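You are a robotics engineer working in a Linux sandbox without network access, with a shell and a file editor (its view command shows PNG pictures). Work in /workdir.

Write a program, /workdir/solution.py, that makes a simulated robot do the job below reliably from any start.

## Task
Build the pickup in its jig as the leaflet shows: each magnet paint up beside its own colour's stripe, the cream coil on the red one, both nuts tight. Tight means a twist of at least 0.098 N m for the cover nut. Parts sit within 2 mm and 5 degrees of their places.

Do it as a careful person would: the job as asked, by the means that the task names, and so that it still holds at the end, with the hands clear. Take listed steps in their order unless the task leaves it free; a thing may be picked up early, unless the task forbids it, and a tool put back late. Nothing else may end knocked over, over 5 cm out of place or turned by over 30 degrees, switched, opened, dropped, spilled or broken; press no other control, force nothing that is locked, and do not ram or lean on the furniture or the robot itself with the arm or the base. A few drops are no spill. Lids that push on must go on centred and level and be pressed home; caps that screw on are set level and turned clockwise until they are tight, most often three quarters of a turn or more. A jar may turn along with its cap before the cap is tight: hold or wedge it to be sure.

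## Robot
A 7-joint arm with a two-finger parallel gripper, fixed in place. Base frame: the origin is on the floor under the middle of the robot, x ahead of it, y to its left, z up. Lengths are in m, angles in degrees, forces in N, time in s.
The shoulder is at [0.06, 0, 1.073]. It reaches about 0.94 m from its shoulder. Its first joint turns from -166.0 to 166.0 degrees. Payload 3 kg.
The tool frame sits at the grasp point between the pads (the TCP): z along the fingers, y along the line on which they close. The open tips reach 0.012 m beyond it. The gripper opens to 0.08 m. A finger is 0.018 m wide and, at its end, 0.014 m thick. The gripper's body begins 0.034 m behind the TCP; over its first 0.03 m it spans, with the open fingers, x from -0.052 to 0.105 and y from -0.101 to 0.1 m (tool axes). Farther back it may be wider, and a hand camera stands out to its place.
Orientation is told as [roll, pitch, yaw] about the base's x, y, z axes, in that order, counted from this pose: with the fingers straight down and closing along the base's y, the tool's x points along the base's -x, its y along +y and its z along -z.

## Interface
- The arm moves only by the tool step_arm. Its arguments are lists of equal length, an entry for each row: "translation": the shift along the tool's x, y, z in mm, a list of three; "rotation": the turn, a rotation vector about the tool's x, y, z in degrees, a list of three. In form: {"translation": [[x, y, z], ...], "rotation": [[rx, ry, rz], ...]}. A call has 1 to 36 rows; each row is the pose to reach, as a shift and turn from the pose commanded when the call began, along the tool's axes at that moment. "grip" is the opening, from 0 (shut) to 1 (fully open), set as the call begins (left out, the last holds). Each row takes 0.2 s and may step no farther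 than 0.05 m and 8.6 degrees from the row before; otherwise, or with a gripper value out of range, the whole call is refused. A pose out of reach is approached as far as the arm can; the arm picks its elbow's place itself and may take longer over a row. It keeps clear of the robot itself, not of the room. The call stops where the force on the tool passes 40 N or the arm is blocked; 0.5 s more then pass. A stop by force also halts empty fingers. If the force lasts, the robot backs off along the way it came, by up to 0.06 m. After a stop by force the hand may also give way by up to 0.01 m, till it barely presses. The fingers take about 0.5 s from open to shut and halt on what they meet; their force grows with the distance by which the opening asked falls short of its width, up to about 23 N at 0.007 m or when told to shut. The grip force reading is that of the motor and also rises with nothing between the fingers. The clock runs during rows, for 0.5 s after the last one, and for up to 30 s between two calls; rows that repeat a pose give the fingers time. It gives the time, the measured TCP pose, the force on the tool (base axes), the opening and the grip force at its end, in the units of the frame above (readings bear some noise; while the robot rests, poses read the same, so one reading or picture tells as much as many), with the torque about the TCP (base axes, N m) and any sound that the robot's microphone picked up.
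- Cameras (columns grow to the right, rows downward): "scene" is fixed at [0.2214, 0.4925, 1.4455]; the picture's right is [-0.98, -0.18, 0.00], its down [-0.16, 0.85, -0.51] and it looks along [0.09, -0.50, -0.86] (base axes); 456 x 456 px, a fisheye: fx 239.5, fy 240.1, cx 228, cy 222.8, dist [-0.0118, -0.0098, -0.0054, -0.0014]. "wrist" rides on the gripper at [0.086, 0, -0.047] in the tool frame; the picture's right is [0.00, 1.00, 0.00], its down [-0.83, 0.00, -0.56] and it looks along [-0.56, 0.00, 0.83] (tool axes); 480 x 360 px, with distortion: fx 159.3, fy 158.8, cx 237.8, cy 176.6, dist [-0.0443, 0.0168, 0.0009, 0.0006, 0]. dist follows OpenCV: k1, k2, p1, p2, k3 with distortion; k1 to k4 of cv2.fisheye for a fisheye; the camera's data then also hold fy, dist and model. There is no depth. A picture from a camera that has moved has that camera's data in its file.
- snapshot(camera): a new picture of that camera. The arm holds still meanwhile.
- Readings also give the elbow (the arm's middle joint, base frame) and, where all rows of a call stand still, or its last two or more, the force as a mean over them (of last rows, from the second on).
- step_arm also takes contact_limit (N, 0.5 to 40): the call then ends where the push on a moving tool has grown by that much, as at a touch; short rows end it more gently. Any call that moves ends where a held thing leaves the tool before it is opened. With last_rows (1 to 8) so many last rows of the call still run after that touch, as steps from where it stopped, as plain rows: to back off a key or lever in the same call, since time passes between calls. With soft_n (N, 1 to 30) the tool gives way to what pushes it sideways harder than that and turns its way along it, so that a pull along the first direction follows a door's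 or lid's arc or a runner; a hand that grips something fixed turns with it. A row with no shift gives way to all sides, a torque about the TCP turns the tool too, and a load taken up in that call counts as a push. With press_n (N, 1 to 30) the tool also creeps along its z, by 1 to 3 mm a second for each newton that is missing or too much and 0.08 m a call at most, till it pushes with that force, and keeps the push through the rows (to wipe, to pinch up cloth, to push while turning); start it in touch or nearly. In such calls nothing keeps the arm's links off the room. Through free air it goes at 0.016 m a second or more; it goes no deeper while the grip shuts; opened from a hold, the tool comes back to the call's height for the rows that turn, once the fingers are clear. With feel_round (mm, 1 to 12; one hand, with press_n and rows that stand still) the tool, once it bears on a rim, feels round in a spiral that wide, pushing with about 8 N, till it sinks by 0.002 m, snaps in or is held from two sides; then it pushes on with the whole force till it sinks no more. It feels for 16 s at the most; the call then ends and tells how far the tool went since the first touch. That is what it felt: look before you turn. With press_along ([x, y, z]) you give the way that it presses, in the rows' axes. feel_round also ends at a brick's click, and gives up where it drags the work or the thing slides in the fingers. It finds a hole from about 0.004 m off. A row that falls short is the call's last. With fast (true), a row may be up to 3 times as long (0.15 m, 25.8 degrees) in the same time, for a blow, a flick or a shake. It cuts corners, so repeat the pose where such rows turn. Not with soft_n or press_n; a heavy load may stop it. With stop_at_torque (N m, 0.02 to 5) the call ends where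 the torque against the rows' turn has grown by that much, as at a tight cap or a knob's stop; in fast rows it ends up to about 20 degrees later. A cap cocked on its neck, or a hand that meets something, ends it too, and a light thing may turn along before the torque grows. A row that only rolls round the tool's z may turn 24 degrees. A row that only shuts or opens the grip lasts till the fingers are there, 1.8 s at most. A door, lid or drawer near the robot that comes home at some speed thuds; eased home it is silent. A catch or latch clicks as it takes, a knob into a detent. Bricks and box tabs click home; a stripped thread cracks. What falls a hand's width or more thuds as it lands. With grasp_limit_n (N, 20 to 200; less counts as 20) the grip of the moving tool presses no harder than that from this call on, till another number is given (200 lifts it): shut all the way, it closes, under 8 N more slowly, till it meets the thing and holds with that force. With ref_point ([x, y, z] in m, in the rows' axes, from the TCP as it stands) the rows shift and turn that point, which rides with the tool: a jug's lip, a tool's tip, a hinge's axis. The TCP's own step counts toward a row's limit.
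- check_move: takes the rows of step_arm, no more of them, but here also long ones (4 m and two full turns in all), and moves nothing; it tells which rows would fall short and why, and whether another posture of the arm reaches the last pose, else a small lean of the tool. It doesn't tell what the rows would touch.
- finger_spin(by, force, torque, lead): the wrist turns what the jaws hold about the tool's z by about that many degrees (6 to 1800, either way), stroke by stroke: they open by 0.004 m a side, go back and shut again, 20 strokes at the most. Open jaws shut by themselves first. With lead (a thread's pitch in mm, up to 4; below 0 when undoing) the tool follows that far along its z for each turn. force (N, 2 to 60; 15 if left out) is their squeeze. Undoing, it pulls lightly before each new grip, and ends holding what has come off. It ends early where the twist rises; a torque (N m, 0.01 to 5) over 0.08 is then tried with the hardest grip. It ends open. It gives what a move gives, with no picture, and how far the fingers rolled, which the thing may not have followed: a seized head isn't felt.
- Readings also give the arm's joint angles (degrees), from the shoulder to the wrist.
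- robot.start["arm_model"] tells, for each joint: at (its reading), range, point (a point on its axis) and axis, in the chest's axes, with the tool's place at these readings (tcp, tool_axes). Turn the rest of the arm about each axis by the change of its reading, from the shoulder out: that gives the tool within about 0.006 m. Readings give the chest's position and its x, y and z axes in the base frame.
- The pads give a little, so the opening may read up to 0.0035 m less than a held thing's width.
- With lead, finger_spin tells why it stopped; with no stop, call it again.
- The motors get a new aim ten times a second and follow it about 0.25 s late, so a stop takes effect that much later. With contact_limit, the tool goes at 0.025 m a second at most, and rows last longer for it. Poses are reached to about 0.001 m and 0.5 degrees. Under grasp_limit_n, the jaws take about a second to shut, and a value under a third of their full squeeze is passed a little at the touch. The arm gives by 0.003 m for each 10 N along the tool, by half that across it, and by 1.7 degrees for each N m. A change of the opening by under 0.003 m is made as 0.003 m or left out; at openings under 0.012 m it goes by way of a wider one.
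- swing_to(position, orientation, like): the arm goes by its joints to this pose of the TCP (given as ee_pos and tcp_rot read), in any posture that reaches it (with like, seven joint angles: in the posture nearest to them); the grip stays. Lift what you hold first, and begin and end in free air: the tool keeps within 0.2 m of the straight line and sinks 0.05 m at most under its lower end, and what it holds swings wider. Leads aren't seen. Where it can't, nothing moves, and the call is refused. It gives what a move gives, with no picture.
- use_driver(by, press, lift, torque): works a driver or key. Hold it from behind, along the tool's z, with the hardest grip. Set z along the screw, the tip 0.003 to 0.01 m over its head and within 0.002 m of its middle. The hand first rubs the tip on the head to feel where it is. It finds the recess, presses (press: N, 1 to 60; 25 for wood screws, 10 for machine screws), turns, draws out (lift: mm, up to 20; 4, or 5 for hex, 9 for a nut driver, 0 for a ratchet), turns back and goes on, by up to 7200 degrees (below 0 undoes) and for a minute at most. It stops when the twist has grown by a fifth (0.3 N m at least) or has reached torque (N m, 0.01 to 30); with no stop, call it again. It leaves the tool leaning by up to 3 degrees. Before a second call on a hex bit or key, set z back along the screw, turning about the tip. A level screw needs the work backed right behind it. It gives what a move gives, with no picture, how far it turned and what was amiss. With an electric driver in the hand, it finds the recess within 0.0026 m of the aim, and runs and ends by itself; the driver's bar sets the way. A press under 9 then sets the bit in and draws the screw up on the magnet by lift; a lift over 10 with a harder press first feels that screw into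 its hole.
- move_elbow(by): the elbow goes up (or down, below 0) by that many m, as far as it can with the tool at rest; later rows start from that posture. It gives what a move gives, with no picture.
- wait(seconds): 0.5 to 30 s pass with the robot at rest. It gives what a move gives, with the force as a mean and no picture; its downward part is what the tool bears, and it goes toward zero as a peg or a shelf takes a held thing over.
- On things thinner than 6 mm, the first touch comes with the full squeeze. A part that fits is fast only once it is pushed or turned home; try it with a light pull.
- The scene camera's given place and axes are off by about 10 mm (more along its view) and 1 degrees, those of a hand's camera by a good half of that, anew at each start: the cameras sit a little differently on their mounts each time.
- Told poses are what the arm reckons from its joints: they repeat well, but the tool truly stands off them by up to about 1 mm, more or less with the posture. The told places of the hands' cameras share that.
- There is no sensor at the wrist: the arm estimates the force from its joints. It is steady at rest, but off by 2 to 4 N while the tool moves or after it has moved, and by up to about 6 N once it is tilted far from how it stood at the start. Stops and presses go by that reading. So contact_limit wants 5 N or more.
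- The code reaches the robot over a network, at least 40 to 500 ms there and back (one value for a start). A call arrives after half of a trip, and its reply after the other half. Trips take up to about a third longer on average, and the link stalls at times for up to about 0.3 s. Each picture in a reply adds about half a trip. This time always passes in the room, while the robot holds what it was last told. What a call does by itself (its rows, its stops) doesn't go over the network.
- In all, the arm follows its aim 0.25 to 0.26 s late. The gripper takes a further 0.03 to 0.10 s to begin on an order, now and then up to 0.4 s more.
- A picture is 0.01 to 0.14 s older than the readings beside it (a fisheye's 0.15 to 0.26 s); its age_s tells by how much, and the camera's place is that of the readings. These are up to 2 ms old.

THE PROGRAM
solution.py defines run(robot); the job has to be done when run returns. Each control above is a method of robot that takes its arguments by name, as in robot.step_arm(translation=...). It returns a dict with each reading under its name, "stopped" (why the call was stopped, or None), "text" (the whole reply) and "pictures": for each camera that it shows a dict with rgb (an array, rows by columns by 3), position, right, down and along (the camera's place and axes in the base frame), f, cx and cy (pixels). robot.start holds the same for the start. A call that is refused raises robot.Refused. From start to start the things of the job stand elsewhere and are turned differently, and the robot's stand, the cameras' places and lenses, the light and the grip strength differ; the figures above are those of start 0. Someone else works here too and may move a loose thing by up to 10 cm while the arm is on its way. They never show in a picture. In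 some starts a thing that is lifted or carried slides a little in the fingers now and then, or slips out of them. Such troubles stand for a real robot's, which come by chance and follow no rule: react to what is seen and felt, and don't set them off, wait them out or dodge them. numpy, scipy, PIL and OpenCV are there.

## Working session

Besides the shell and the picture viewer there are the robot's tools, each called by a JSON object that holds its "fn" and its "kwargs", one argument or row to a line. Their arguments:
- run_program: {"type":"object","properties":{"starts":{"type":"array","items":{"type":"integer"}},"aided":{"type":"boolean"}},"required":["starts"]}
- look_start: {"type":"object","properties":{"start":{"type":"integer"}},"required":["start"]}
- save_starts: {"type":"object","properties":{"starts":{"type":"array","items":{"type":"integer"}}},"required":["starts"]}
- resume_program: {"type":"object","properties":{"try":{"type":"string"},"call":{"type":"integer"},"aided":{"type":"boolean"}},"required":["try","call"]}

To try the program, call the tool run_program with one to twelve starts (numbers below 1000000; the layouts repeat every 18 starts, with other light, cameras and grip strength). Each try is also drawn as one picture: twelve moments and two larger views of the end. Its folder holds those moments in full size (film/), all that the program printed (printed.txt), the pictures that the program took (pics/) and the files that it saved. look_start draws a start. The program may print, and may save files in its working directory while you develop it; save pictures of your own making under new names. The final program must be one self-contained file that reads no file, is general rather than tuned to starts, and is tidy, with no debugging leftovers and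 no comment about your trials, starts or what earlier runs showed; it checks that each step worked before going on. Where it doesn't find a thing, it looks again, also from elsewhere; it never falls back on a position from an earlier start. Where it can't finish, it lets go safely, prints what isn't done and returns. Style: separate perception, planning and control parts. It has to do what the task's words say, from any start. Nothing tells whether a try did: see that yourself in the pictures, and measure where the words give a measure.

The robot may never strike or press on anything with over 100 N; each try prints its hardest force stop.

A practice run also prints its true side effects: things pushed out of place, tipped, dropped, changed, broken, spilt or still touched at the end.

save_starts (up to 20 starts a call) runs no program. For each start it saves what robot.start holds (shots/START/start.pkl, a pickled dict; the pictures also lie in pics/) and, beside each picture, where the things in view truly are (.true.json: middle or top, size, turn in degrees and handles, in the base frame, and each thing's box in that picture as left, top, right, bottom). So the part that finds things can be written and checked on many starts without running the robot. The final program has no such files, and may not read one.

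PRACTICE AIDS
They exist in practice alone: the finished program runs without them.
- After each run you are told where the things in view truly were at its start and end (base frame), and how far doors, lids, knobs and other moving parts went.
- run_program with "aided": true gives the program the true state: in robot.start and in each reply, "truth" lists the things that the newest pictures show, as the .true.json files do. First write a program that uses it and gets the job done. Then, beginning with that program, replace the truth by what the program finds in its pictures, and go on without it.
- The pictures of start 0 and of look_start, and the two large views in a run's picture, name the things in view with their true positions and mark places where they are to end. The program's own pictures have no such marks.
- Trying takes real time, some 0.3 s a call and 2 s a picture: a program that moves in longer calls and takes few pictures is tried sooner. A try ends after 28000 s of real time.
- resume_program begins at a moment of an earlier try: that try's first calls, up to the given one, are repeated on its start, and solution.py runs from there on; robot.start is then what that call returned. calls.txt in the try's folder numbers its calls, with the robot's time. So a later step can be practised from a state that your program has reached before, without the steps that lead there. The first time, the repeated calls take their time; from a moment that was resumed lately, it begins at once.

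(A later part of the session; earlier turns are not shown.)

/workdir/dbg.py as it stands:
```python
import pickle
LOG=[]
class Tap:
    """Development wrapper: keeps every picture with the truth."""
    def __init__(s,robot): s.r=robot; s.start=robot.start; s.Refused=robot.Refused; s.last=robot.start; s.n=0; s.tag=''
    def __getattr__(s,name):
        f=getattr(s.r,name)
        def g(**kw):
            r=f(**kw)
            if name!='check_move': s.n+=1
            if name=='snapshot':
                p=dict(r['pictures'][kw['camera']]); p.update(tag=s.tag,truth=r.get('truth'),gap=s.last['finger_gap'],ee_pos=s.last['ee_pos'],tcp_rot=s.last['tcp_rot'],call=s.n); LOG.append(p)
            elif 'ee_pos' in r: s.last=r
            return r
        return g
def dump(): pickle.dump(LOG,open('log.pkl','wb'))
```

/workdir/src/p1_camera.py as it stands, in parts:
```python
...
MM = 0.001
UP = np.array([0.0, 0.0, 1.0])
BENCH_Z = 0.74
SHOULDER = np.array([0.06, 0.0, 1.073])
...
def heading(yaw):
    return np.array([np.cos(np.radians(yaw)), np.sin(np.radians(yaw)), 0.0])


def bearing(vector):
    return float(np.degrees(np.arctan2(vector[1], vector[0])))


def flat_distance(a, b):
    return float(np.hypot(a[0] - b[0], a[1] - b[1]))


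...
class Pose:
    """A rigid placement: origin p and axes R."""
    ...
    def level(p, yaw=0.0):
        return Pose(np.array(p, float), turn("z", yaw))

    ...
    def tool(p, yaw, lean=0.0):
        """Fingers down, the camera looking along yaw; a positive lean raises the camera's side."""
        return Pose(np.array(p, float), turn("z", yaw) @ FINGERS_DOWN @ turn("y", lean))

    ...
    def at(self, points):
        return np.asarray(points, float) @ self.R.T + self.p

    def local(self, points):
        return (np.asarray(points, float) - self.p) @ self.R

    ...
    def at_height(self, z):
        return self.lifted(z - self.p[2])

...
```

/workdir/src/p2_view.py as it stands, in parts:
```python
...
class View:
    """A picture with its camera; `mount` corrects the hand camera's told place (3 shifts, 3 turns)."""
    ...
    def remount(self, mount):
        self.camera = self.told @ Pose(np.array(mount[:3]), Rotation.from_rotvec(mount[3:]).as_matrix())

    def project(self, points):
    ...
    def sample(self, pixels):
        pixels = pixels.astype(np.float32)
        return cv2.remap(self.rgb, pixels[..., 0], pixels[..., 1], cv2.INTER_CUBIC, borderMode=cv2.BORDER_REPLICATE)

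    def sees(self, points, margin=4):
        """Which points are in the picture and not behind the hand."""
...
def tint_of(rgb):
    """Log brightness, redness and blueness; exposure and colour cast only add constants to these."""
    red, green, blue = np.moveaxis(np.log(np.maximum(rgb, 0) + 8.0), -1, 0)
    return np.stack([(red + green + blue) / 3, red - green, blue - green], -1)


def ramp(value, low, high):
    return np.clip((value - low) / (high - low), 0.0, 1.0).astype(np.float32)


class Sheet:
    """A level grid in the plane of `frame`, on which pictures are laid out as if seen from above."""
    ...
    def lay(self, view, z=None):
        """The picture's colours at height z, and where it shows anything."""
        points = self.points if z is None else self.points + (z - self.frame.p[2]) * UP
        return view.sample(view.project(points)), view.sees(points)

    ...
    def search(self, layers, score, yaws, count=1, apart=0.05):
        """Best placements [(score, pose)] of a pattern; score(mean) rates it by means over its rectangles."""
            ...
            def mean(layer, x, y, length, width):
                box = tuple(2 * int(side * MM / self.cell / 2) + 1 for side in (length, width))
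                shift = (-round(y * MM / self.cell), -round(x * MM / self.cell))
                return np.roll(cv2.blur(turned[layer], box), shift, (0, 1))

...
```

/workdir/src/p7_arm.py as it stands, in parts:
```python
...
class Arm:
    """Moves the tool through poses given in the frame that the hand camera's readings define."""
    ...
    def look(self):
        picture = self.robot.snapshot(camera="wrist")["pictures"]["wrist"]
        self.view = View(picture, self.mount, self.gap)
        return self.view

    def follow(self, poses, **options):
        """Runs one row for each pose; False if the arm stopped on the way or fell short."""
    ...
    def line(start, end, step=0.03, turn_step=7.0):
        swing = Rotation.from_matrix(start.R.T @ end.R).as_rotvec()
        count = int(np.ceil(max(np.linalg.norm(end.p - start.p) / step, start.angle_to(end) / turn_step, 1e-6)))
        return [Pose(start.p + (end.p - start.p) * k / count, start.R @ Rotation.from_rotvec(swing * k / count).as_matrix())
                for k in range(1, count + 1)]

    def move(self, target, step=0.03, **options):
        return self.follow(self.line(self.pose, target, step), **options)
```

```bash
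cd /workdir; cat > src/p3_edges.py <<'E'
# ======================================================================================
# Perception: fitting outlines to pictures
# ======================================================================================

@dataclass
class Edges:
    """Points on a thing's edges, with the way each runs and how the tint on its left differs from its right."""
    points: np.ndarray
    along: np.ndarray
    contrast: np.ndarray

    def __add__(self, other):
        return Edges(*(np.vstack(pair) for pair in zip(vars(self).values(), vars(other).values())))

    def only(self, keep):
        return Edges(*(column[keep] for column in vars(self).values()))

    def far_side(self, eye, slack=0.0):
        """Of a counter-clockwise rim, the stretch that stands against the background as seen from `eye`."""
        sight = self.points - eye
        outward = np.cross(self.along, UP)
        return self.only((outward * sight).sum(1) > -slack * np.abs(sight[:, 2]))


BRIGHTER, DARKER = np.array([1.0, 0.0, 0.0]), np.array([-1.0, 0.0, 0.0])
REDDER, BLUER = np.array([0.0, 1.0, 0.0]), np.array([0.0, -0.7, 0.7])
WARMER, YELLOWER = -BLUER, np.array([0.0, 0.0, -1.0])
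EITHER = np.zeros(3)


def stroke(corners, contrast, spacing=2.5, inset=1.2):
    """Edges along a chain of corners given in mm."""
    points, along = [], []
    for a, b in zip(np.array(corners[:-1], float), np.array(corners[1:], float)):
        length = np.linalg.norm(b - a)
        for s in np.linspace(inset, length - inset, max(2, round(length / spacing))):
            points.append((a + (b - a) * s / length) * MM)
            along.append((b - a) / length)
    return Edges(np.array(points), np.array(along), np.tile(contrast, (len(points), 1)))


def oblong(x, y, z, length, width, contrast):
    corners = [(x + i * length / 2, y + j * width / 2, z) for i, j in ((-1, -1), (1, -1), (1, 1), (-1, 1), (-1, -1))]
    sides = [stroke(corners[k:k + 2], contrast, spacing=min(3.0, (length, width)[k % 2] / 8)) for k in range(4)]
    return sum(sides[1:], sides[0])


def ring(x, y, z, radius, contrast, count=24):
    angle = np.arange(count) * 2 * np.pi / count
    points = np.c_[x + radius * np.cos(angle), y + radius * np.sin(angle), np.full(count, z)] * MM
    return Edges(points, np.c_[-np.sin(angle), np.cos(angle), 0 * angle], np.tile(contrast, (count, 1)))


@dataclass
class Trace:
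    """Where a picture shows a thing's edges: for each model point the pixel, the normal and a weight."""
    view: View
    points: np.ndarray
    pixels: np.ndarray
    normals: np.ndarray
    weights: np.ndarray

    def misfit(self, pose):
        return ((self.view.project(pose.at(self.points)) - self.pixels) * self.normals).sum(1)


def trace_edges(view, edges, pose, reach):
    """Looks across each projected edge, `reach` pixels either way, for the step of the right kind."""
    edges = edges.only(view.sees(pose.at(edges.points)))
    if not len(edges.points):
        return Trace(view, edges.points, np.zeros((0, 2)), np.zeros((0, 2)), np.zeros(0))
    pixels = view.project(pose.at(edges.points))
    tangent = view.project(pose.at(edges.points + 1e-4 * edges.along)) - pixels
    tangent /= np.linalg.norm(tangent, axis=1, keepdims=True) + 1e-12
    normals = np.c_[tangent[:, 1], -tangent[:, 0]]
    steps = np.arange(-round(4 * reach) - 8, round(4 * reach) + 9) / 4
    across = pixels[:, None] + steps[:, None] * normals[:, None]
    profile = sum(view.sample(across + k * tangent[:, None]) for k in (-1, 0, 1)) / 3
    profile = ndimage.gaussian_filter1d(profile, 2.4, axis=1)
    slope = np.linalg.norm(np.gradient(profile, 0.25, axis=1), axis=2)
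    change = (np.gradient(tint_of(profile), axis=1) * edges.contrast[:, None]).sum(2)
    crest = (slope >= np.roll(slope, 1, 1)) & (slope > np.roll(slope, -1, 1)) & (change >= 0) & (np.abs(steps) <= reach)
    merit = np.where(crest, slope * np.exp(-0.5 * (steps / reach) ** 2), 0.0)
    row, best = np.arange(len(pixels)), np.clip(merit.argmax(1), 1, len(steps) - 2)
    before, peak, after = (slope[row, best + k] for k in (-1, 0, 1))
    offset = steps[best] + np.clip((before - after) / np.minimum(before - 2 * peak + after, -1e-6), -2, 2) / 8
    return Trace(view, edges.points, pixels + offset[:, None] * normals, normals,
                 np.where(merit.max(1) > 0, peak / (peak + 4.0), 0.0))


def nudged(pose, change):
    """The pose shifted (mm) and turned (degrees) along its own axes."""
    return pose @ Pose(np.array(change[:3]) * MM, Rotation.from_rotvec(change[3:], degrees=True).as_matrix())


LYING_FLAT = (20, 20, 0, 0, 0, 20)
ANY_WAY = (10, 10, 10, 10, 10, 10)


def fit_pose(views, outline, pose, freedom=LYING_FLAT, reaches=(3.0, 2.0, 1.5)):
    """Fits `outline(eye)` to the views; freedom is the doubt on each axis. Gives the pose and the share of edges met."""
    free = np.flatnonzero(freedom)
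    doubt = np.array(freedom, float)[free]

    def posed(values):
        change = np.zeros(6)
        change[free] = values
        return nudged(pose, change)

    def traces(values, reach):
        now = posed(values)
        return [trace_edges(view, outline(now.local(view.camera.p)), now, reach) for view in views]

    values = np.zeros(len(free))
    for reach in reaches:
        found = traces(values, reach)
        values = least_squares(
            lambda v: np.concatenate([t.misfit(posed(v)) * t.weights for t in found] + [0.5 * v / doubt]),
            values, loss="cauchy", f_scale=reach / 4, diff_step=None, max_nfev=25).x
    met = np.concatenate([(np.abs(t.misfit(posed(values))) < 0.8) & (t.weights > 0.25) for t in traces(values, 2.5)])
    return posed(values), float(met.sum() / max(len(met), 12))


E
cat > src/p4_jig.py <<'E'
# ======================================================================================
# Perception: the jig, and the hand camera's true mount
# ======================================================================================

JIG_Z = BENCH_Z + 12 * MM
JIG_STRIPES = oblong(0, -43, 0, 120, 10, REDDER) + oblong(0, 43, 0, 120, 10, BLUER)


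def spot_jig(view, sheet=None, yaws=range(0, 360, 5)):
    """Likely places [(score, pose)] of the jig: a pale plate between a red and a blue stripe."""
    if sheet is None:
        middle = view.camera.p + 0.45 * view.camera.R[:, 2]
        sheet = Sheet(Pose.level([middle[0], middle[1], JIG_Z]), 0.6, 0.6, 4 * MM)
    colours, seen = sheet.lay(view)
    tint = tint_of(colours)
    layers = np.dstack([tint[..., 0], tint[..., 1], tint[..., 2] - tint[..., 1], np.ones_like(seen)]) * seen[..., None]

    def score(mean):
        def over(layer, *box):
            return mean(layer, *box) / np.maximum(mean(3, *box), 0.2)

        plate, red, blue = (0, 0, 130, 44), (0, -43, 116, 7), (0, 43, 116, 7)
        ends = (over(1, -80, -43, 20, 7) + over(1, 80, -43, 20, 7)) / 2
        cues = [over(1, *red) - np.maximum(over(1, *plate), ends), over(2, *blue) - over(2, *plate),
                over(0, *plate) - over(0, *blue) + 0.2, over(0, *plate) - over(0, *red) + 0.2]
        shown = np.minimum.reduce([mean(3, *box) for box in (plate, red, blue)])
        return (0.7 * np.minimum.reduce(cues) + 0.3 * cues[0]) * ramp(shown, 0.3, 0.7)

    return sheet.search(layers.astype(np.float32), score, yaws, count=3, apart=0.1)


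def calibrate(views, jig):
    """The mount correction and jig pose that explain all views, and the misfit left in pixels."""
    traces = []
    for view in views:
        rough = spot_jig(view, Sheet(jig, 0.14, 0.1, 1.5 * MM), range(-6, 7, 2))[0][1]
        pose, met = fit_pose([view], lambda eye: JIG_STRIPES, rough, (10, 10, 10, 1, 1, 5), (7, 5, 3, 2))
        if met > 0.6:
            traces.append(trace_edges(view, JIG_STRIPES, pose, 1.5))
    if len(traces) < len(views) - 2:
        return np.zeros(6), jig, np.inf

    def unpack(values):
        return np.r_[values[:3] * MM, np.radians(values[3:6])], nudged(jig, np.r_[values[6:9], 0, 0, values[9]])

    def misfits(values):
        mount, pose = unpack(values)
        for view in views:
            view.remount(mount)
        return np.concatenate([trace.misfit(pose) * trace.weights for trace in traces])

    rough = least_squares(misfits, np.zeros(10), loss="soft_l1", f_scale=2.0).x
    values = least_squares(misfits, rough, loss="soft_l1", f_scale=0.4).x
    return *unpack(values), float(np.median(np.abs(misfits(values))))


E
cat > src/x_survey.py <<'E'

def find_jig(arm, robot):
    guesses = sorted(spot_jig(arm.view) + spot_jig(View(robot.start["pictures"]["scene"])), key=lambda g: -g[0])
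    arm.move(arm.pose.at_height(max(1.05, arm.pose.p[2])))
    for score, guess in guesses:
        yaw = bearing(guess.p - SHOULDER)
        if flat_distance(guess.p, SHOULDER) > 0.85: continue
        arm.move(Pose.tool(guess.p - 0.1 * heading(yaw), yaw).at_height(1.05))
        score, jig = spot_jig(arm.look())[0]
        print('guess', guess.p, score, jig.p, jig.yaw)
        if score > 0.55:
            return jig

def run(robot):
    np.set_printoptions(suppress=True, precision=4, linewidth=200)
    robot = Tap(robot); arm = Arm(robot)
    robot.tag = 'find'
    jig = find_jig(arm, robot)
    bench = jig if jig.R[:, 1] @ (jig.p - SHOULDER) > 0 else jig @ Pose.level([0, 0, 0], 180)
    ahead = bench.yaw + 90
    views = []
    robot.tag = 'cal'
    for forward, height, spin, lean in ((0, 0.14, 0, 0), (0.05, 0.085, 0, 22), (0.03, 0.06, 0, 0), (-0.005, 0.085, 0, -22), (0.05, 0.065, -90, 0), (0.02, 0.1, -45, 0), (0.02, 0.1, 45, 0), (0.05, 0.065, 90, 0)):
        t = Pose.tool(jig.p + forward * heading(ahead + spin) + height * UP, ahead + spin, lean)
        arm.follow(arm.line(arm.pose, t) + [t]); views.append(arm.look())
    arm.mount, jig, misfit = calibrate(views, jig)
    print('mount', arm.mount[:3] * 1000, np.degrees(arm.mount[3:]), 'jig', jig.p, jig.yaw, misfit)
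    bench = jig if jig.R[:, 1] @ (jig.p - SHOULDER) > 0 else jig @ Pose.level([0, 0, 0], 180)
    arm.move(Pose.tool(jig.p + 0.14 * UP, ahead))
    robot.tag = 'survey'
    for k, x in enumerate((0.25, 0.06, -0.14, -0.34)):
        for y in (-0.15, -0.01, 0.12)[::1 if k % 2 else -1]:
            p = bench.at([x, y, 0.145]); r = flat_distance(p, SHOULDER)
            if r > 0.78: p[:2] = SHOULDER[:2] + (p[:2] - SHOULDER[:2]) * 0.78 / r
            if not arm.move(Pose.tool(p, ahead)): print('stopped', arm.reply['stopped'], p)
            arm.look()
    LOG[0]['mount'] = arm.mount; LOG[0]['jig'] = (jig.p, jig.yaw)
    dump()
E
cat src/p1_camera.py src/p2_view.py src/p3_edges.py src/p4_jig.py src/p7_arm.py dbg.py src/x_survey.py > solution.py; cp solution.py m.py; python3 -c "
from m import *
import pickle,time
L=pickle.load(open('runs/004_start1/log.pkl','rb'))
t=time.time()
m,j,e=calibrate([View(L[i]) for i in (0,1,4,5,8,9,13,14)],Pose.level([0.355,0.479,JIG_Z],-45)); print(m[:3]*1000,np.degrees(m[3:]),j.p,j.yaw,e,time.time()-t)
"
```

```text
[-4.95904442 -5.02043547  2.84106689] [-0.23407706  0.41615938 -0.05884874] [0.35222299 0.47395316 0.75289002] -44.82275259337894 0.09015355392687342 1.0201501846313477
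```

```bash
cd /workdir && ls -la . src runs | head -100 && cat src/p1_camera.py src/p2_view.py
```

```text
.:
total 136
drwxr-xr-x  8 agent agent  4096 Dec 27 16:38 .
drwxr-xr-x 22 root  root   4096 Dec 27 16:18 ..
-rw-r--r--  1 agent agent  1991 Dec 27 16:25 base.py
-rw-r--r--  1 agent agent  2672 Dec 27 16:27 cal1.py
-rw-r--r--  1 agent agent   716 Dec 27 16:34 dbg.py
-rw-r--r--  1 agent agent  4626 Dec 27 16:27 geo.py
-rw-r--r--  1 agent agent   578 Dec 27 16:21 lib0.py
-rw-r--r--  1 agent agent 22773 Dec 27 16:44 m.py
drwxr-xr-x  2 agent agent  4096 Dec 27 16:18 pics
drwxr-xr-x 10 agent agent  4096 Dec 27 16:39 runs
-rw-r--r--  1 agent agent   831 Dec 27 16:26 sheet.py
drwxr-xr-x 20 agent agent  4096 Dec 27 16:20 shots
-rw-r--r--  1 agent agent 22773 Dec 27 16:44 solution.py
drwxr-xr-x  2 agent agent  4096 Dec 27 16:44 src
drwxr-xr-x  3 agent agent  4096 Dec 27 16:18 start0
-rw-r--r--  1 agent agent   512 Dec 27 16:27 t1.py
-rw-r--r--  1 agent agent   701 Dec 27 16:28 t2.py
-rw-r--r--  1 agent agent   357 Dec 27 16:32 t3.py
-rw-r--r--  1 agent agent   532 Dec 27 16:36 t4.py
-rw-r--r--  1 agent agent  1456 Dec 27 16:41 t5.py
drwxr-xr-x  2 agent agent  4096 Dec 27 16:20 v
-rw-r--r--  1 agent agent   264 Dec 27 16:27 x1.npy
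-rw-r--r--  1 agent agent   264 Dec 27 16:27 x3.npy

runs:
total 40
drwxr-xr-x 10 agent agent 4096 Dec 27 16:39 .
drwxr-xr-x  8 agent agent 4096 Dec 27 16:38 ..
drwxr-xr-x  3 agent agent 4096 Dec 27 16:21 002_start4
drwxr-xr-x  4 agent agent 4096 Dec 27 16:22 003_start0
drwxr-xr-x  4 agent agent 4096 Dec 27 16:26 004_start1
drwxr-xr-x  4 agent agent 4096 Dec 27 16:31 005_start1
drwxr-xr-x  4 agent agent 4096 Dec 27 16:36 006_start1
drwxr-xr-x  4 agent agent 4096 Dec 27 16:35 006_start19
drwxr-xr-x  4 agent agent 4096 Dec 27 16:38 007_start1
drwxr-xr-x  4 agent agent 4096 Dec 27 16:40 008_start1

src:
total 44
drwxr-xr-x 2 agent agent 4096 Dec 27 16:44 .
drwxr-xr-x 8 agent agent 4096 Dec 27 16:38 ..
-rw-r--r-- 1 agent agent 2815 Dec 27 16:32 p1_camera.py
-rw-r--r-- 1 agent agent 6302 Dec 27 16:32 p2_view.py
-rw-r--r-- 1 agent agent 5688 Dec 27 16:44 p3_edges.py
-rw-r--r-- 1 agent agent 1201 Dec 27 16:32 p3_jig.py
-rw-r--r-- 1 agent agent 2675 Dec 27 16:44 p4_jig.py
-rw-r--r-- 1 agent agent 2515 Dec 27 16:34 p7_arm.py
-rw-r--r-- 1 agent agent 2062 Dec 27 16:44 x_survey.py
"""Builds the five-string pickup in its jig, following the leaflet.

The file has four parts: geometry of the work, perception, planning and control.
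Lengths are in metres and angles in degrees, in the robot's base frame unless stated.
"""
from dataclasses import dataclass, field, replace

import cv2
import numpy as np
from scipy import ndimage
from scipy.optimize import least_squares
from scipy.spatial.transform import Rotation

MM = 0.001
UP = np.array([0.0, 0.0, 1.0])
BENCH_Z = 0.74
SHOULDER = np.array([0.06, 0.0, 1.073])

# The hand: nominal camera mount (columns: right, down, along) and fingers, in the tool frame.
CAMERA_AT = np.array([0.086, 0.0, -0.047])
CAMERA_AXES = Rotation.from_euler("y", -34.15, degrees=True).as_matrix() @ np.array(
    [[0.0, -1.0, 0.0], [1.0, 0.0, 0.0], [0.0, 0.0, 1.0]])
FINGERS_DOWN = np.diag([-1.0, 1.0, -1.0])
TIP = 12.3 * MM
FULL_GAP = 0.08


def turn(axis, degrees):
    return Rotation.from_euler(axis, degrees, degrees=True).as_matrix()


def wrap(angle, period=360.0):
    return (angle + period / 2) % period - period / 2


def heading(yaw):
    return np.array([np.cos(np.radians(yaw)), np.sin(np.radians(yaw)), 0.0])


def bearing(vector):
    return float(np.degrees(np.arctan2(vector[1], vector[0])))


def flat_distance(a, b):
    return float(np.hypot(a[0] - b[0], a[1] - b[1]))


@dataclass(frozen=True)
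class Pose:
    """A rigid placement: origin p and axes R."""
    p: np.ndarray
    R: np.ndarray = field(default_factory=lambda: np.eye(3))

    @staticmethod
    def level(p, yaw=0.0):
        return Pose(np.array(p, float), turn("z", yaw))

    @staticmethod
    def tool(p, yaw, lean=0.0):
        """Fingers down, the camera looking along yaw; a positive lean raises the camera's side."""
        return Pose(np.array(p, float), turn("z", yaw) @ FINGERS_DOWN @ turn("y", lean))

    def __matmul__(self, other):
        return Pose(self.p + self.R @ other.p, self.R @ other.R)

    def inverse(self):
        return Pose(-self.R.T @ self.p, self.R.T)

    def at(self, points):
        return np.asarray(points, float) @ self.R.T + self.p

    def local(self, points):
        return (np.asarray(points, float) - self.p) @ self.R

    def shifted(self, by):
        return Pose(self.p + by, self.R)

    def lifted(self, by):
        return self.shifted(by * UP)

    def at_height(self, z):
        return self.lifted(z - self.p[2])

    def angle_to(self, other):
        return float(np.degrees(Rotation.from_matrix(self.R.T @ other.R).magnitude()))

    @property
    def yaw(self):
        """Heading of the frame, read from its y axis, so that it suits parts and the tool alike."""
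        return wrap(bearing(self.R[:, 1]) - 90.0)

    @property
    def tilt(self):
        return float(np.degrees(np.arccos(min(1.0, abs(self.R[2, 2])))))


# ======================================================================================
# Perception: pictures
# ======================================================================================

class View:
    """A picture with its camera; `mount` corrects the hand camera's told place (3 shifts, 3 turns)."""

    def __init__(self, picture, mount=np.zeros(6), gap=FULL_GAP):
        self.lens = picture
        self.gap = gap
        self.rgb = picture["rgb"].astype(np.float32)
        left, _, right = np.linalg.svd(np.array([picture[k] for k in ("right", "down", "along")], float).T)
        self.told = Pose(np.array(picture["position"], float), left @ right)
        self.tool = self.told @ Pose(CAMERA_AT, CAMERA_AXES).inverse()
        self.remount(mount)

    def remount(self, mount):
        self.camera = self.told @ Pose(np.array(mount[:3]), Rotation.from_rotvec(mount[3:]).as_matrix())

    def project(self, points):
        q = self.camera.local(points)
        depth = np.maximum(q[..., 2], 1e-4)
        x, y = q[..., 0] / depth, q[..., 1] / depth
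        r2 = x * x + y * y
        if self.lens["model"] == "fisheye":
            theta = np.arctan(np.sqrt(r2))
            bent = theta * (1 + sum(k * theta ** (2 * i + 2) for i, k in enumerate(self.lens["dist"])))
            x, y = (c * bent / np.sqrt(r2 + 1e-12) for c in (x, y))
        else:
            k1, k2, p1, p2, k3 = self.lens["dist"]
            radial = 1 + r2 * (k1 + r2 * (k2 + r2 * k3))
            x, y = (x * radial + 2 * p1 * x * y + p2 * (r2 + 2 * x * x),
                    y * radial + p1 * (r2 + 2 * y * y) + 2 * p2 * x * y)
        pixels = np.stack([self.lens["f"] * x + self.lens["cx"], self.lens["fy"] * y + self.lens["cy"]], -1)
        return np.clip(pixels, -5000, 5000)

    def sample(self, pixels):
        pixels = pixels.astype(np.float32)
        return cv2.remap(self.rgb, pixels[..., 0], pixels[..., 1], cv2.INTER_CUBIC, borderMode=cv2.BORDER_REPLICATE)

    def sees(self, points, margin=4):
        """Which points are in the picture and not behind the hand."""
        pixels = self.project(points)
        height, width = self.rgb.shape[:2]
        seen = (pixels > margin).all(-1) & (pixels[..., 0] < width - 1 - margin) & (pixels[..., 1] < height - 1 - margin)
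        if self.lens["model"] == "fisheye":
            return seen & (np.hypot(pixels[..., 0] - width / 2, pixels[..., 1] - height / 2) < 0.55 * width)
        eye = self.tool.local(self.camera.p)
        ray = self.tool.local(points) - eye
        ray = np.where(np.abs(ray) < 1e-9, 1e-9, ray)
        half = self.gap / 2
        hand = [((-0.04, -0.11, -0.08), (0.024, 0.11, -0.031))]
        for side in (-1, 1):
            hand += [((-0.011, side * (half - 0.002), -0.012), (0.011, side * (half + 0.016), TIP + 0.002)),
                     ((-0.013, side * (half - 0.001), -0.04), (0.013, side * (half + 0.028), -0.006))]
        for one, other in hand:
            a, b = (np.array(one) - eye) / ray, (np.array(other) - eye) / ray
            enter, leave = np.minimum(a, b).max(-1), np.maximum(a, b).min(-1)
            seen &= ~((enter < leave) & (enter > 0) & (enter < 1))
        return seen


def tint_of(rgb):
    """Log brightness, redness and blueness; exposure and colour cast only add constants to these."""
    red, green, blue = np.moveaxis(np.log(np.maximum(rgb, 0) + 8.0), -1, 0)
    return np.stack([(red + green + blue) / 3, red - green, blue - green], -1)


def ramp(value, low, high):
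    return np.clip((value - low) / (high - low), 0.0, 1.0).astype(np.float32)


class Sheet:
    """A level grid in the plane of `frame`, on which pictures are laid out as if seen from above."""

    def __init__(self, frame, half_x, half_y, cell):
        self.frame, self.cell = frame, cell
        self.x = np.arange(-round(half_x / cell), round(half_x / cell) + 1) * cell
        self.y = np.arange(-round(half_y / cell), round(half_y / cell) + 1) * cell
        x, y = np.meshgrid(self.x, self.y)
        self.points = frame.at(np.stack([x, y, np.zeros_like(x)], -1))

    def lay(self, view, z=None):
        """The picture's colours at height z, and where it shows anything."""
        points = self.points if z is None else self.points + (z - self.frame.p[2]) * UP
        return view.sample(view.project(points)), view.sees(points)

    def index(self, points):
        """Column and row (fractional) of points."""
        local = self.frame.local(points)
        return np.stack([(local[..., 0] - self.x[0]) / self.cell, (local[..., 1] - self.y[0]) / self.cell], -1)

    def search(self, layers, score, yaws, count=1, apart=0.05):
        """Best placements [(score, pose)] of a pattern; score(mean) rates it by means over its rectangles."""
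        size = int(np.hypot(*layers.shape[:2])) + 1
        centre = np.array(layers.shape[1::-1]) / 2 - 0.5
        best = np.full(layers.shape[:2], -np.inf, np.float32)
        best_yaw = np.zeros(layers.shape[:2], np.float32)
        for yaw in yaws:
            spin = cv2.getRotationMatrix2D(tuple(centre), float(yaw), 1.0)
            spin[:, 2] += size / 2 - centre
            turned = [cv2.warpAffine(layers[..., i], spin, (size, size)) for i in range(layers.shape[2])]

            def mean(layer, x, y, length, width):
                box = tuple(2 * int(side * MM / self.cell / 2) + 1 for side in (length, width))
                shift = (-round(y * MM / self.cell), -round(x * MM / self.cell))
                return np.roll(cv2.blur(turned[layer], box), shift, (0, 1))

            rated = cv2.warpAffine(score(mean).astype(np.float32), spin, layers.shape[1::-1],
                                   flags=cv2.INTER_LINEAR | cv2.WARP_INVERSE_MAP)
            best_yaw[rated > best] = yaw
            best = np.maximum(best, rated)
        return [(value, Pose.level(self.points[spot], self.frame.yaw + best_yaw[spot]))
                for value, spot in self.peaks(best, count, apart)]

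    def peaks(self, rated, count, apart):
        rated, found = rated.copy(), []
        for _ in range(count):
            spot = np.unravel_index(np.argmax(rated), rated.shape)
            found.append((float(rated[spot]), spot))
            cv2.circle(rated, (int(spot[1]), int(spot[0])), round(apart / self.cell), -1e9, -1)
        return found
```

```bash
cd /workdir && cat src/p3_edges.py src/p4_jig.py src/p7_arm.py dbg.py src/x_survey.py
```

```text
# ======================================================================================
# Perception: fitting outlines to pictures
# ======================================================================================

@dataclass
class Edges:
    """Points on a thing's edges, with the way each runs and how the tint on its left differs from its right."""
    points: np.ndarray
    along: np.ndarray
    contrast: np.ndarray

    def __add__(self, other):
        return Edges(*(np.vstack(pair) for pair in zip(vars(self).values(), vars(other).values())))

    def only(self, keep):
        return Edges(*(column[keep] for column in vars(self).values()))

    def far_side(self, eye, slack=0.0):
        """Of a counter-clockwise rim, the stretch that stands against the background as seen from `eye`."""
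        sight = self.points - eye
        outward = np.cross(self.along, UP)
        return self.only((outward * sight).sum(1) > -slack * np.abs(sight[:, 2]))


BRIGHTER, DARKER = np.array([1.0, 0.0, 0.0]), np.array([-1.0, 0.0, 0.0])
REDDER, BLUER = np.array([0.0, 1.0, 0.0]), np.array([0.0, -0.7, 0.7])
WARMER, YELLOWER = -BLUER, np.array([0.0, 0.0, -1.0])
EITHER = np.zeros(3)


def stroke(corners, contrast, spacing=2.5, inset=1.2):
    """Edges along a chain of corners given in mm."""
    points, along = [], []
    for a, b in zip(np.array(corners[:-1], float), np.array(corners[1:], float)):
        length = np.linalg.norm(b - a)
        for s in np.linspace(inset, length - inset, max(2, round(length / spacing))):
            points.append((a + (b - a) * s / length) * MM)
            along.append((b - a) / length)
    return Edges(np.array(points), np.array(along), np.tile(contrast, (len(points), 1)))


def oblong(x, y, z, length, width, contrast):
    corners = [(x + i * length / 2, y + j * width / 2, z) for i, j in ((-1, -1), (1, -1), (1, 1), (-1, 1), (-1, -1))]
    sides = [stroke(corners[k:k + 2], contrast, spacing=min(3.0, (length, width)[k % 2] / 8)) for k in range(4)]
    return sum(sides[1:], sides[0])


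def ring(x, y, z, radius, contrast, count=24):
    angle = np.arange(count) * 2 * np.pi / count
    points = np.c_[x + radius * np.cos(angle), y + radius * np.sin(angle), np.full(count, z)] * MM
    return Edges(points, np.c_[-np.sin(angle), np.cos(angle), 0 * angle], np.tile(contrast, (count, 1)))


@dataclass
class Trace:
    """Where a picture shows a thing's edges: for each model point the pixel, the normal and a weight."""
    view: View
    points: np.ndarray
    pixels: np.ndarray
    normals: np.ndarray
    weights: np.ndarray

    def misfit(self, pose):
        return ((self.view.project(pose.at(self.points)) - self.pixels) * self.normals).sum(1)


def trace_edges(view, edges, pose, reach):
    """Looks across each projected edge, `reach` pixels either way, for the step of the right kind."""
    edges = edges.only(view.sees(pose.at(edges.points)))
    if not len(edges.points):
        return Trace(view, edges.points, np.zeros((0, 2)), np.zeros((0, 2)), np.zeros(0))
    pixels = view.project(pose.at(edges.points))
    tangent = view.project(pose.at(edges.points + 1e-4 * edges.along)) - pixels
    tangent /= np.linalg.norm(tangent, axis=1, keepdims=True) + 1e-12
    normals = np.c_[tangent[:, 1], -tangent[:, 0]]
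    steps = np.arange(-round(4 * reach) - 8, round(4 * reach) + 9) / 4
    across = pixels[:, None] + steps[:, None] * normals[:, None]
    profile = sum(view.sample(across + k * tangent[:, None]) for k in (-1, 0, 1)) / 3
    profile = ndimage.gaussian_filter1d(profile, 2.4, axis=1)
    slope = np.linalg.norm(np.gradient(profile, 0.25, axis=1), axis=2)
    change = (np.gradient(tint_of(profile), axis=1) * edges.contrast[:, None]).sum(2)
    crest = (slope >= np.roll(slope, 1, 1)) & (slope > np.roll(slope, -1, 1)) & (change >= 0) & (np.abs(steps) <= reach)
    merit = np.where(crest, slope * np.exp(-0.5 * (steps / reach) ** 2), 0.0)
    row, best = np.arange(len(pixels)), np.clip(merit.argmax(1), 1, len(steps) - 2)
    before, peak, after = (slope[row, best + k] for k in (-1, 0, 1))
    offset = steps[best] + np.clip((before - after) / np.minimum(before - 2 * peak + after, -1e-6), -2, 2) / 8
    return Trace(view, edges.points, pixels + offset[:, None] * normals, normals,
                 np.where(merit.max(1) > 0, peak / (peak + 4.0), 0.0))


def nudged(pose, change):
    """The pose shifted (mm) and turned (degrees) along its own axes."""
    return pose @ Pose(np.array(change[:3]) * MM, Rotation.from_rotvec(change[3:], degrees=True).as_matrix())


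LYING_FLAT = (20, 20, 0, 0, 0, 20)
ANY_WAY = (10, 10, 10, 10, 10, 10)


def fit_pose(views, outline, pose, freedom=LYING_FLAT, reaches=(3.0, 2.0, 1.5)):
    """Fits `outline(eye)` to the views; freedom is the doubt on each axis. Gives the pose and the share of edges met."""
    free = np.flatnonzero(freedom)
    doubt = np.array(freedom, float)[free]

    def posed(values):
        change = np.zeros(6)
        change[free] = values
        return nudged(pose, change)

    def traces(values, reach):
        now = posed(values)
        return [trace_edges(view, outline(now.local(view.camera.p)), now, reach) for view in views]

    values = np.zeros(len(free))
    for reach in reaches:
        found = traces(values, reach)
        values = least_squares(
            lambda v: np.concatenate([t.misfit(posed(v)) * t.weights for t in found] + [0.5 * v / doubt]),
            values, loss="cauchy", f_scale=reach / 4, diff_step=None, max_nfev=25).x
    met = np.concatenate([(np.abs(t.misfit(posed(values))) < 0.8) & (t.weights > 0.25) for t in traces(values, 2.5)])
    return posed(values), float(met.sum() / max(len(met), 12))


# ======================================================================================
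# Perception: the jig, and the hand camera's true mount
# ======================================================================================

JIG_Z = BENCH_Z + 12 * MM
JIG_STRIPES = oblong(0, -43, 0, 120, 10, REDDER) + oblong(0, 43, 0, 120, 10, BLUER)


def spot_jig(view, sheet=None, yaws=range(0, 360, 5)):
    """Likely places [(score, pose)] of the jig: a pale plate between a red and a blue stripe."""
    if sheet is None:
        middle = view.camera.p + 0.45 * view.camera.R[:, 2]
        sheet = Sheet(Pose.level([middle[0], middle[1], JIG_Z]), 0.6, 0.6, 4 * MM)
    colours, seen = sheet.lay(view)
    tint = tint_of(colours)
    layers = np.dstack([tint[..., 0], tint[..., 1], tint[..., 2] - tint[..., 1], np.ones_like(seen)]) * seen[..., None]

    def score(mean):
        def over(layer, *box):
            return mean(layer, *box) / np.maximum(mean(3, *box), 0.2)

        plate, red, blue = (0, 0, 130, 44), (0, -43, 116, 7), (0, 43, 116, 7)
        ends = (over(1, -80, -43, 20, 7) + over(1, 80, -43, 20, 7)) / 2
        cues = [over(1, *red) - np.maximum(over(1, *plate), ends), over(2, *blue) - over(2, *plate),
                over(0, *plate) - over(0, *blue) + 0.2, over(0, *plate) - over(0, *red) + 0.2]
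        shown = np.minimum.reduce([mean(3, *box) for box in (plate, red, blue)])
        return (0.7 * np.minimum.reduce(cues) + 0.3 * cues[0]) * ramp(shown, 0.3, 0.7)

    return sheet.search(layers.astype(np.float32), score, yaws, count=3, apart=0.1)


def calibrate(views, jig):
    """The mount correction and jig pose that explain all views, and the misfit left in pixels."""
    traces = []
    for view in views:
        rough = spot_jig(view, Sheet(jig, 0.14, 0.1, 1.5 * MM), range(-6, 7, 2))[0][1]
        pose, met = fit_pose([view], lambda eye: JIG_STRIPES, rough, (10, 10, 10, 1, 1, 5), (7, 5, 3, 2))
        if met > 0.6:
            traces.append(trace_edges(view, JIG_STRIPES, pose, 1.5))
    if len(traces) < len(views) - 2:
        return np.zeros(6), jig, np.inf

    def unpack(values):
        return np.r_[values[:3] * MM, np.radians(values[3:6])], nudged(jig, np.r_[values[6:9], 0, 0, values[9]])

    def misfits(values):
        mount, pose = unpack(values)
        for view in views:
            view.remount(mount)
        return np.concatenate([trace.misfit(pose) * trace.weights for trace in traces])

    rough = least_squares(misfits, np.zeros(10), loss="soft_l1", f_scale=2.0).x
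    values = least_squares(misfits, rough, loss="soft_l1", f_scale=0.4).x
    return *unpack(values), float(np.median(np.abs(misfits(values))))


# ======================================================================================
# Control: the arm
# ======================================================================================

class Arm:
    """Moves the tool through poses given in the frame that the hand camera's readings define."""

    def __init__(self, robot):
        self.robot = robot
        self.reply = robot.start
        self.mount = np.zeros(6)
        self.aim = self.reading()
        self.view = View(robot.start["pictures"]["wrist"])
        self.offset = self.view.tool.p - self.aim.p
        self.twist = np.eye(3)

    def reading(self):
        return Pose(np.array(self.reply["ee_pos"], float), turn("xyz", self.reply["tcp_rot"]) @ FINGERS_DOWN)

    @property
    def pose(self):
        """Where the tool is told to be."""
        return Pose(self.aim.p + self.offset, self.twist @ self.aim.R)

    @property
    def gap(self):
        return self.reply["finger_gap"]

    def look(self):
        picture = self.robot.snapshot(camera="wrist")["pictures"]["wrist"]
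        self.view = View(picture, self.mount, self.gap)
        return self.view

    def follow(self, poses, **options):
        """Runs one row for each pose; False if the arm stopped on the way or fell short."""
        for first in range(0, len(poses), 36):
            aims = [Pose(pose.p - self.offset, self.twist.T @ pose.R) for pose in poses[first:first + 36]]
            rows = [self.aim.inverse() @ aim for aim in aims]
            self.reply = self.robot.step_arm(
                translation=[(row.p / MM).tolist() for row in rows],
                rotation=[Rotation.from_matrix(row.R).as_rotvec(degrees=True).tolist() for row in rows], **options)
            reached = self.reading()
            if self.reply["stopped"] or np.linalg.norm(reached.p - aims[-1].p) > 12 * MM:
                self.aim = reached
                return False
            self.aim = aims[-1]
        return True

    @staticmethod
    def line(start, end, step=0.03, turn_step=7.0):
        swing = Rotation.from_matrix(start.R.T @ end.R).as_rotvec()
        count = int(np.ceil(max(np.linalg.norm(end.p - start.p) / step, start.angle_to(end) / turn_step, 1e-6)))
        return [Pose(start.p + (end.p - start.p) * k / count, start.R @ Rotation.from_rotvec(swing * k / count).as_matrix())
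                for k in range(1, count + 1)]

    def move(self, target, step=0.03, **options):
        return self.follow(self.line(self.pose, target, step), **options)
import pickle
LOG=[]
class Tap:
    """Development wrapper: keeps every picture with the truth."""
    def __init__(s,robot): s.r=robot; s.start=robot.start; s.Refused=robot.Refused; s.last=robot.start; s.n=0; s.tag=''
    def __getattr__(s,name):
        f=getattr(s.r,name)
        def g(**kw):
            r=f(**kw)
            if name!='check_move': s.n+=1
            if name=='snapshot':
                p=dict(r['pictures'][kw['camera']]); p.update(tag=s.tag,truth=r.get('truth'),gap=s.last['finger_gap'],ee_pos=s.last['ee_pos'],tcp_rot=s.last['tcp_rot'],call=s.n); LOG.append(p)
            elif 'ee_pos' in r: s.last=r
            return r
        return g
def dump(): pickle.dump(LOG,open('log.pkl','wb'))

def find_jig(arm, robot):
    guesses = sorted(spot_jig(arm.view) + spot_jig(View(robot.start["pictures"]["scene"])), key=lambda g: -g[0])
    arm.move(arm.pose.at_height(max(1.05, arm.pose.p[2])))
    for score, guess in guesses:
        yaw = bearing(guess.p - SHOULDER)
        if flat_distance(guess.p, SHOULDER) > 0.85: continue
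        arm.move(Pose.tool(guess.p - 0.1 * heading(yaw), yaw).at_height(1.05))
        score, jig = spot_jig(arm.look())[0]
        print('guess', guess.p, score, jig.p, jig.yaw)
        if score > 0.55:
            return jig

def run(robot):
    np.set_printoptions(suppress=True, precision=4, linewidth=200)
    robot = Tap(robot); arm = Arm(robot)
    robot.tag = 'find'
    jig = find_jig(arm, robot)
    bench = jig if jig.R[:, 1] @ (jig.p - SHOULDER) > 0 else jig @ Pose.level([0, 0, 0], 180)
    ahead = bench.yaw + 90
    views = []
    robot.tag = 'cal'
    for forward, height, spin, lean in ((0, 0.14, 0, 0), (0.05, 0.085, 0, 22), (0.03, 0.06, 0, 0), (-0.005, 0.085, 0, -22), (0.05, 0.065, -90, 0), (0.02, 0.1, -45, 0), (0.02, 0.1, 45, 0), (0.05, 0.065, 90, 0)):
        t = Pose.tool(jig.p + forward * heading(ahead + spin) + height * UP, ahead + spin, lean)
        arm.follow(arm.line(arm.pose, t) + [t]); views.append(arm.look())
    arm.mount, jig, misfit = calibrate(views, jig)
    print('mount', arm.mount[:3] * 1000, np.degrees(arm.mount[3:]), 'jig', jig.p, jig.yaw, misfit)
    bench = jig if jig.R[:, 1] @ (jig.p - SHOULDER) > 0 else jig @ Pose.level([0, 0, 0], 180)
    arm.move(Pose.tool(jig.p + 0.14 * UP, ahead))
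    robot.tag = 'survey'
    for k, x in enumerate((0.25, 0.06, -0.14, -0.34)):
        for y in (-0.15, -0.01, 0.12)[::1 if k % 2 else -1]:
            p = bench.at([x, y, 0.145]); r = flat_distance(p, SHOULDER)
            if r > 0.78: p[:2] = SHOULDER[:2] + (p[:2] - SHOULDER[:2]) * 0.78 / r
            if not arm.move(Pose.tool(p, ahead)): print('stopped', arm.reply['stopped'], p)
            arm.look()
    LOG[0]['mount'] = arm.mount; LOG[0]['jig'] = (jig.p, jig.yaw)
    dump()
```

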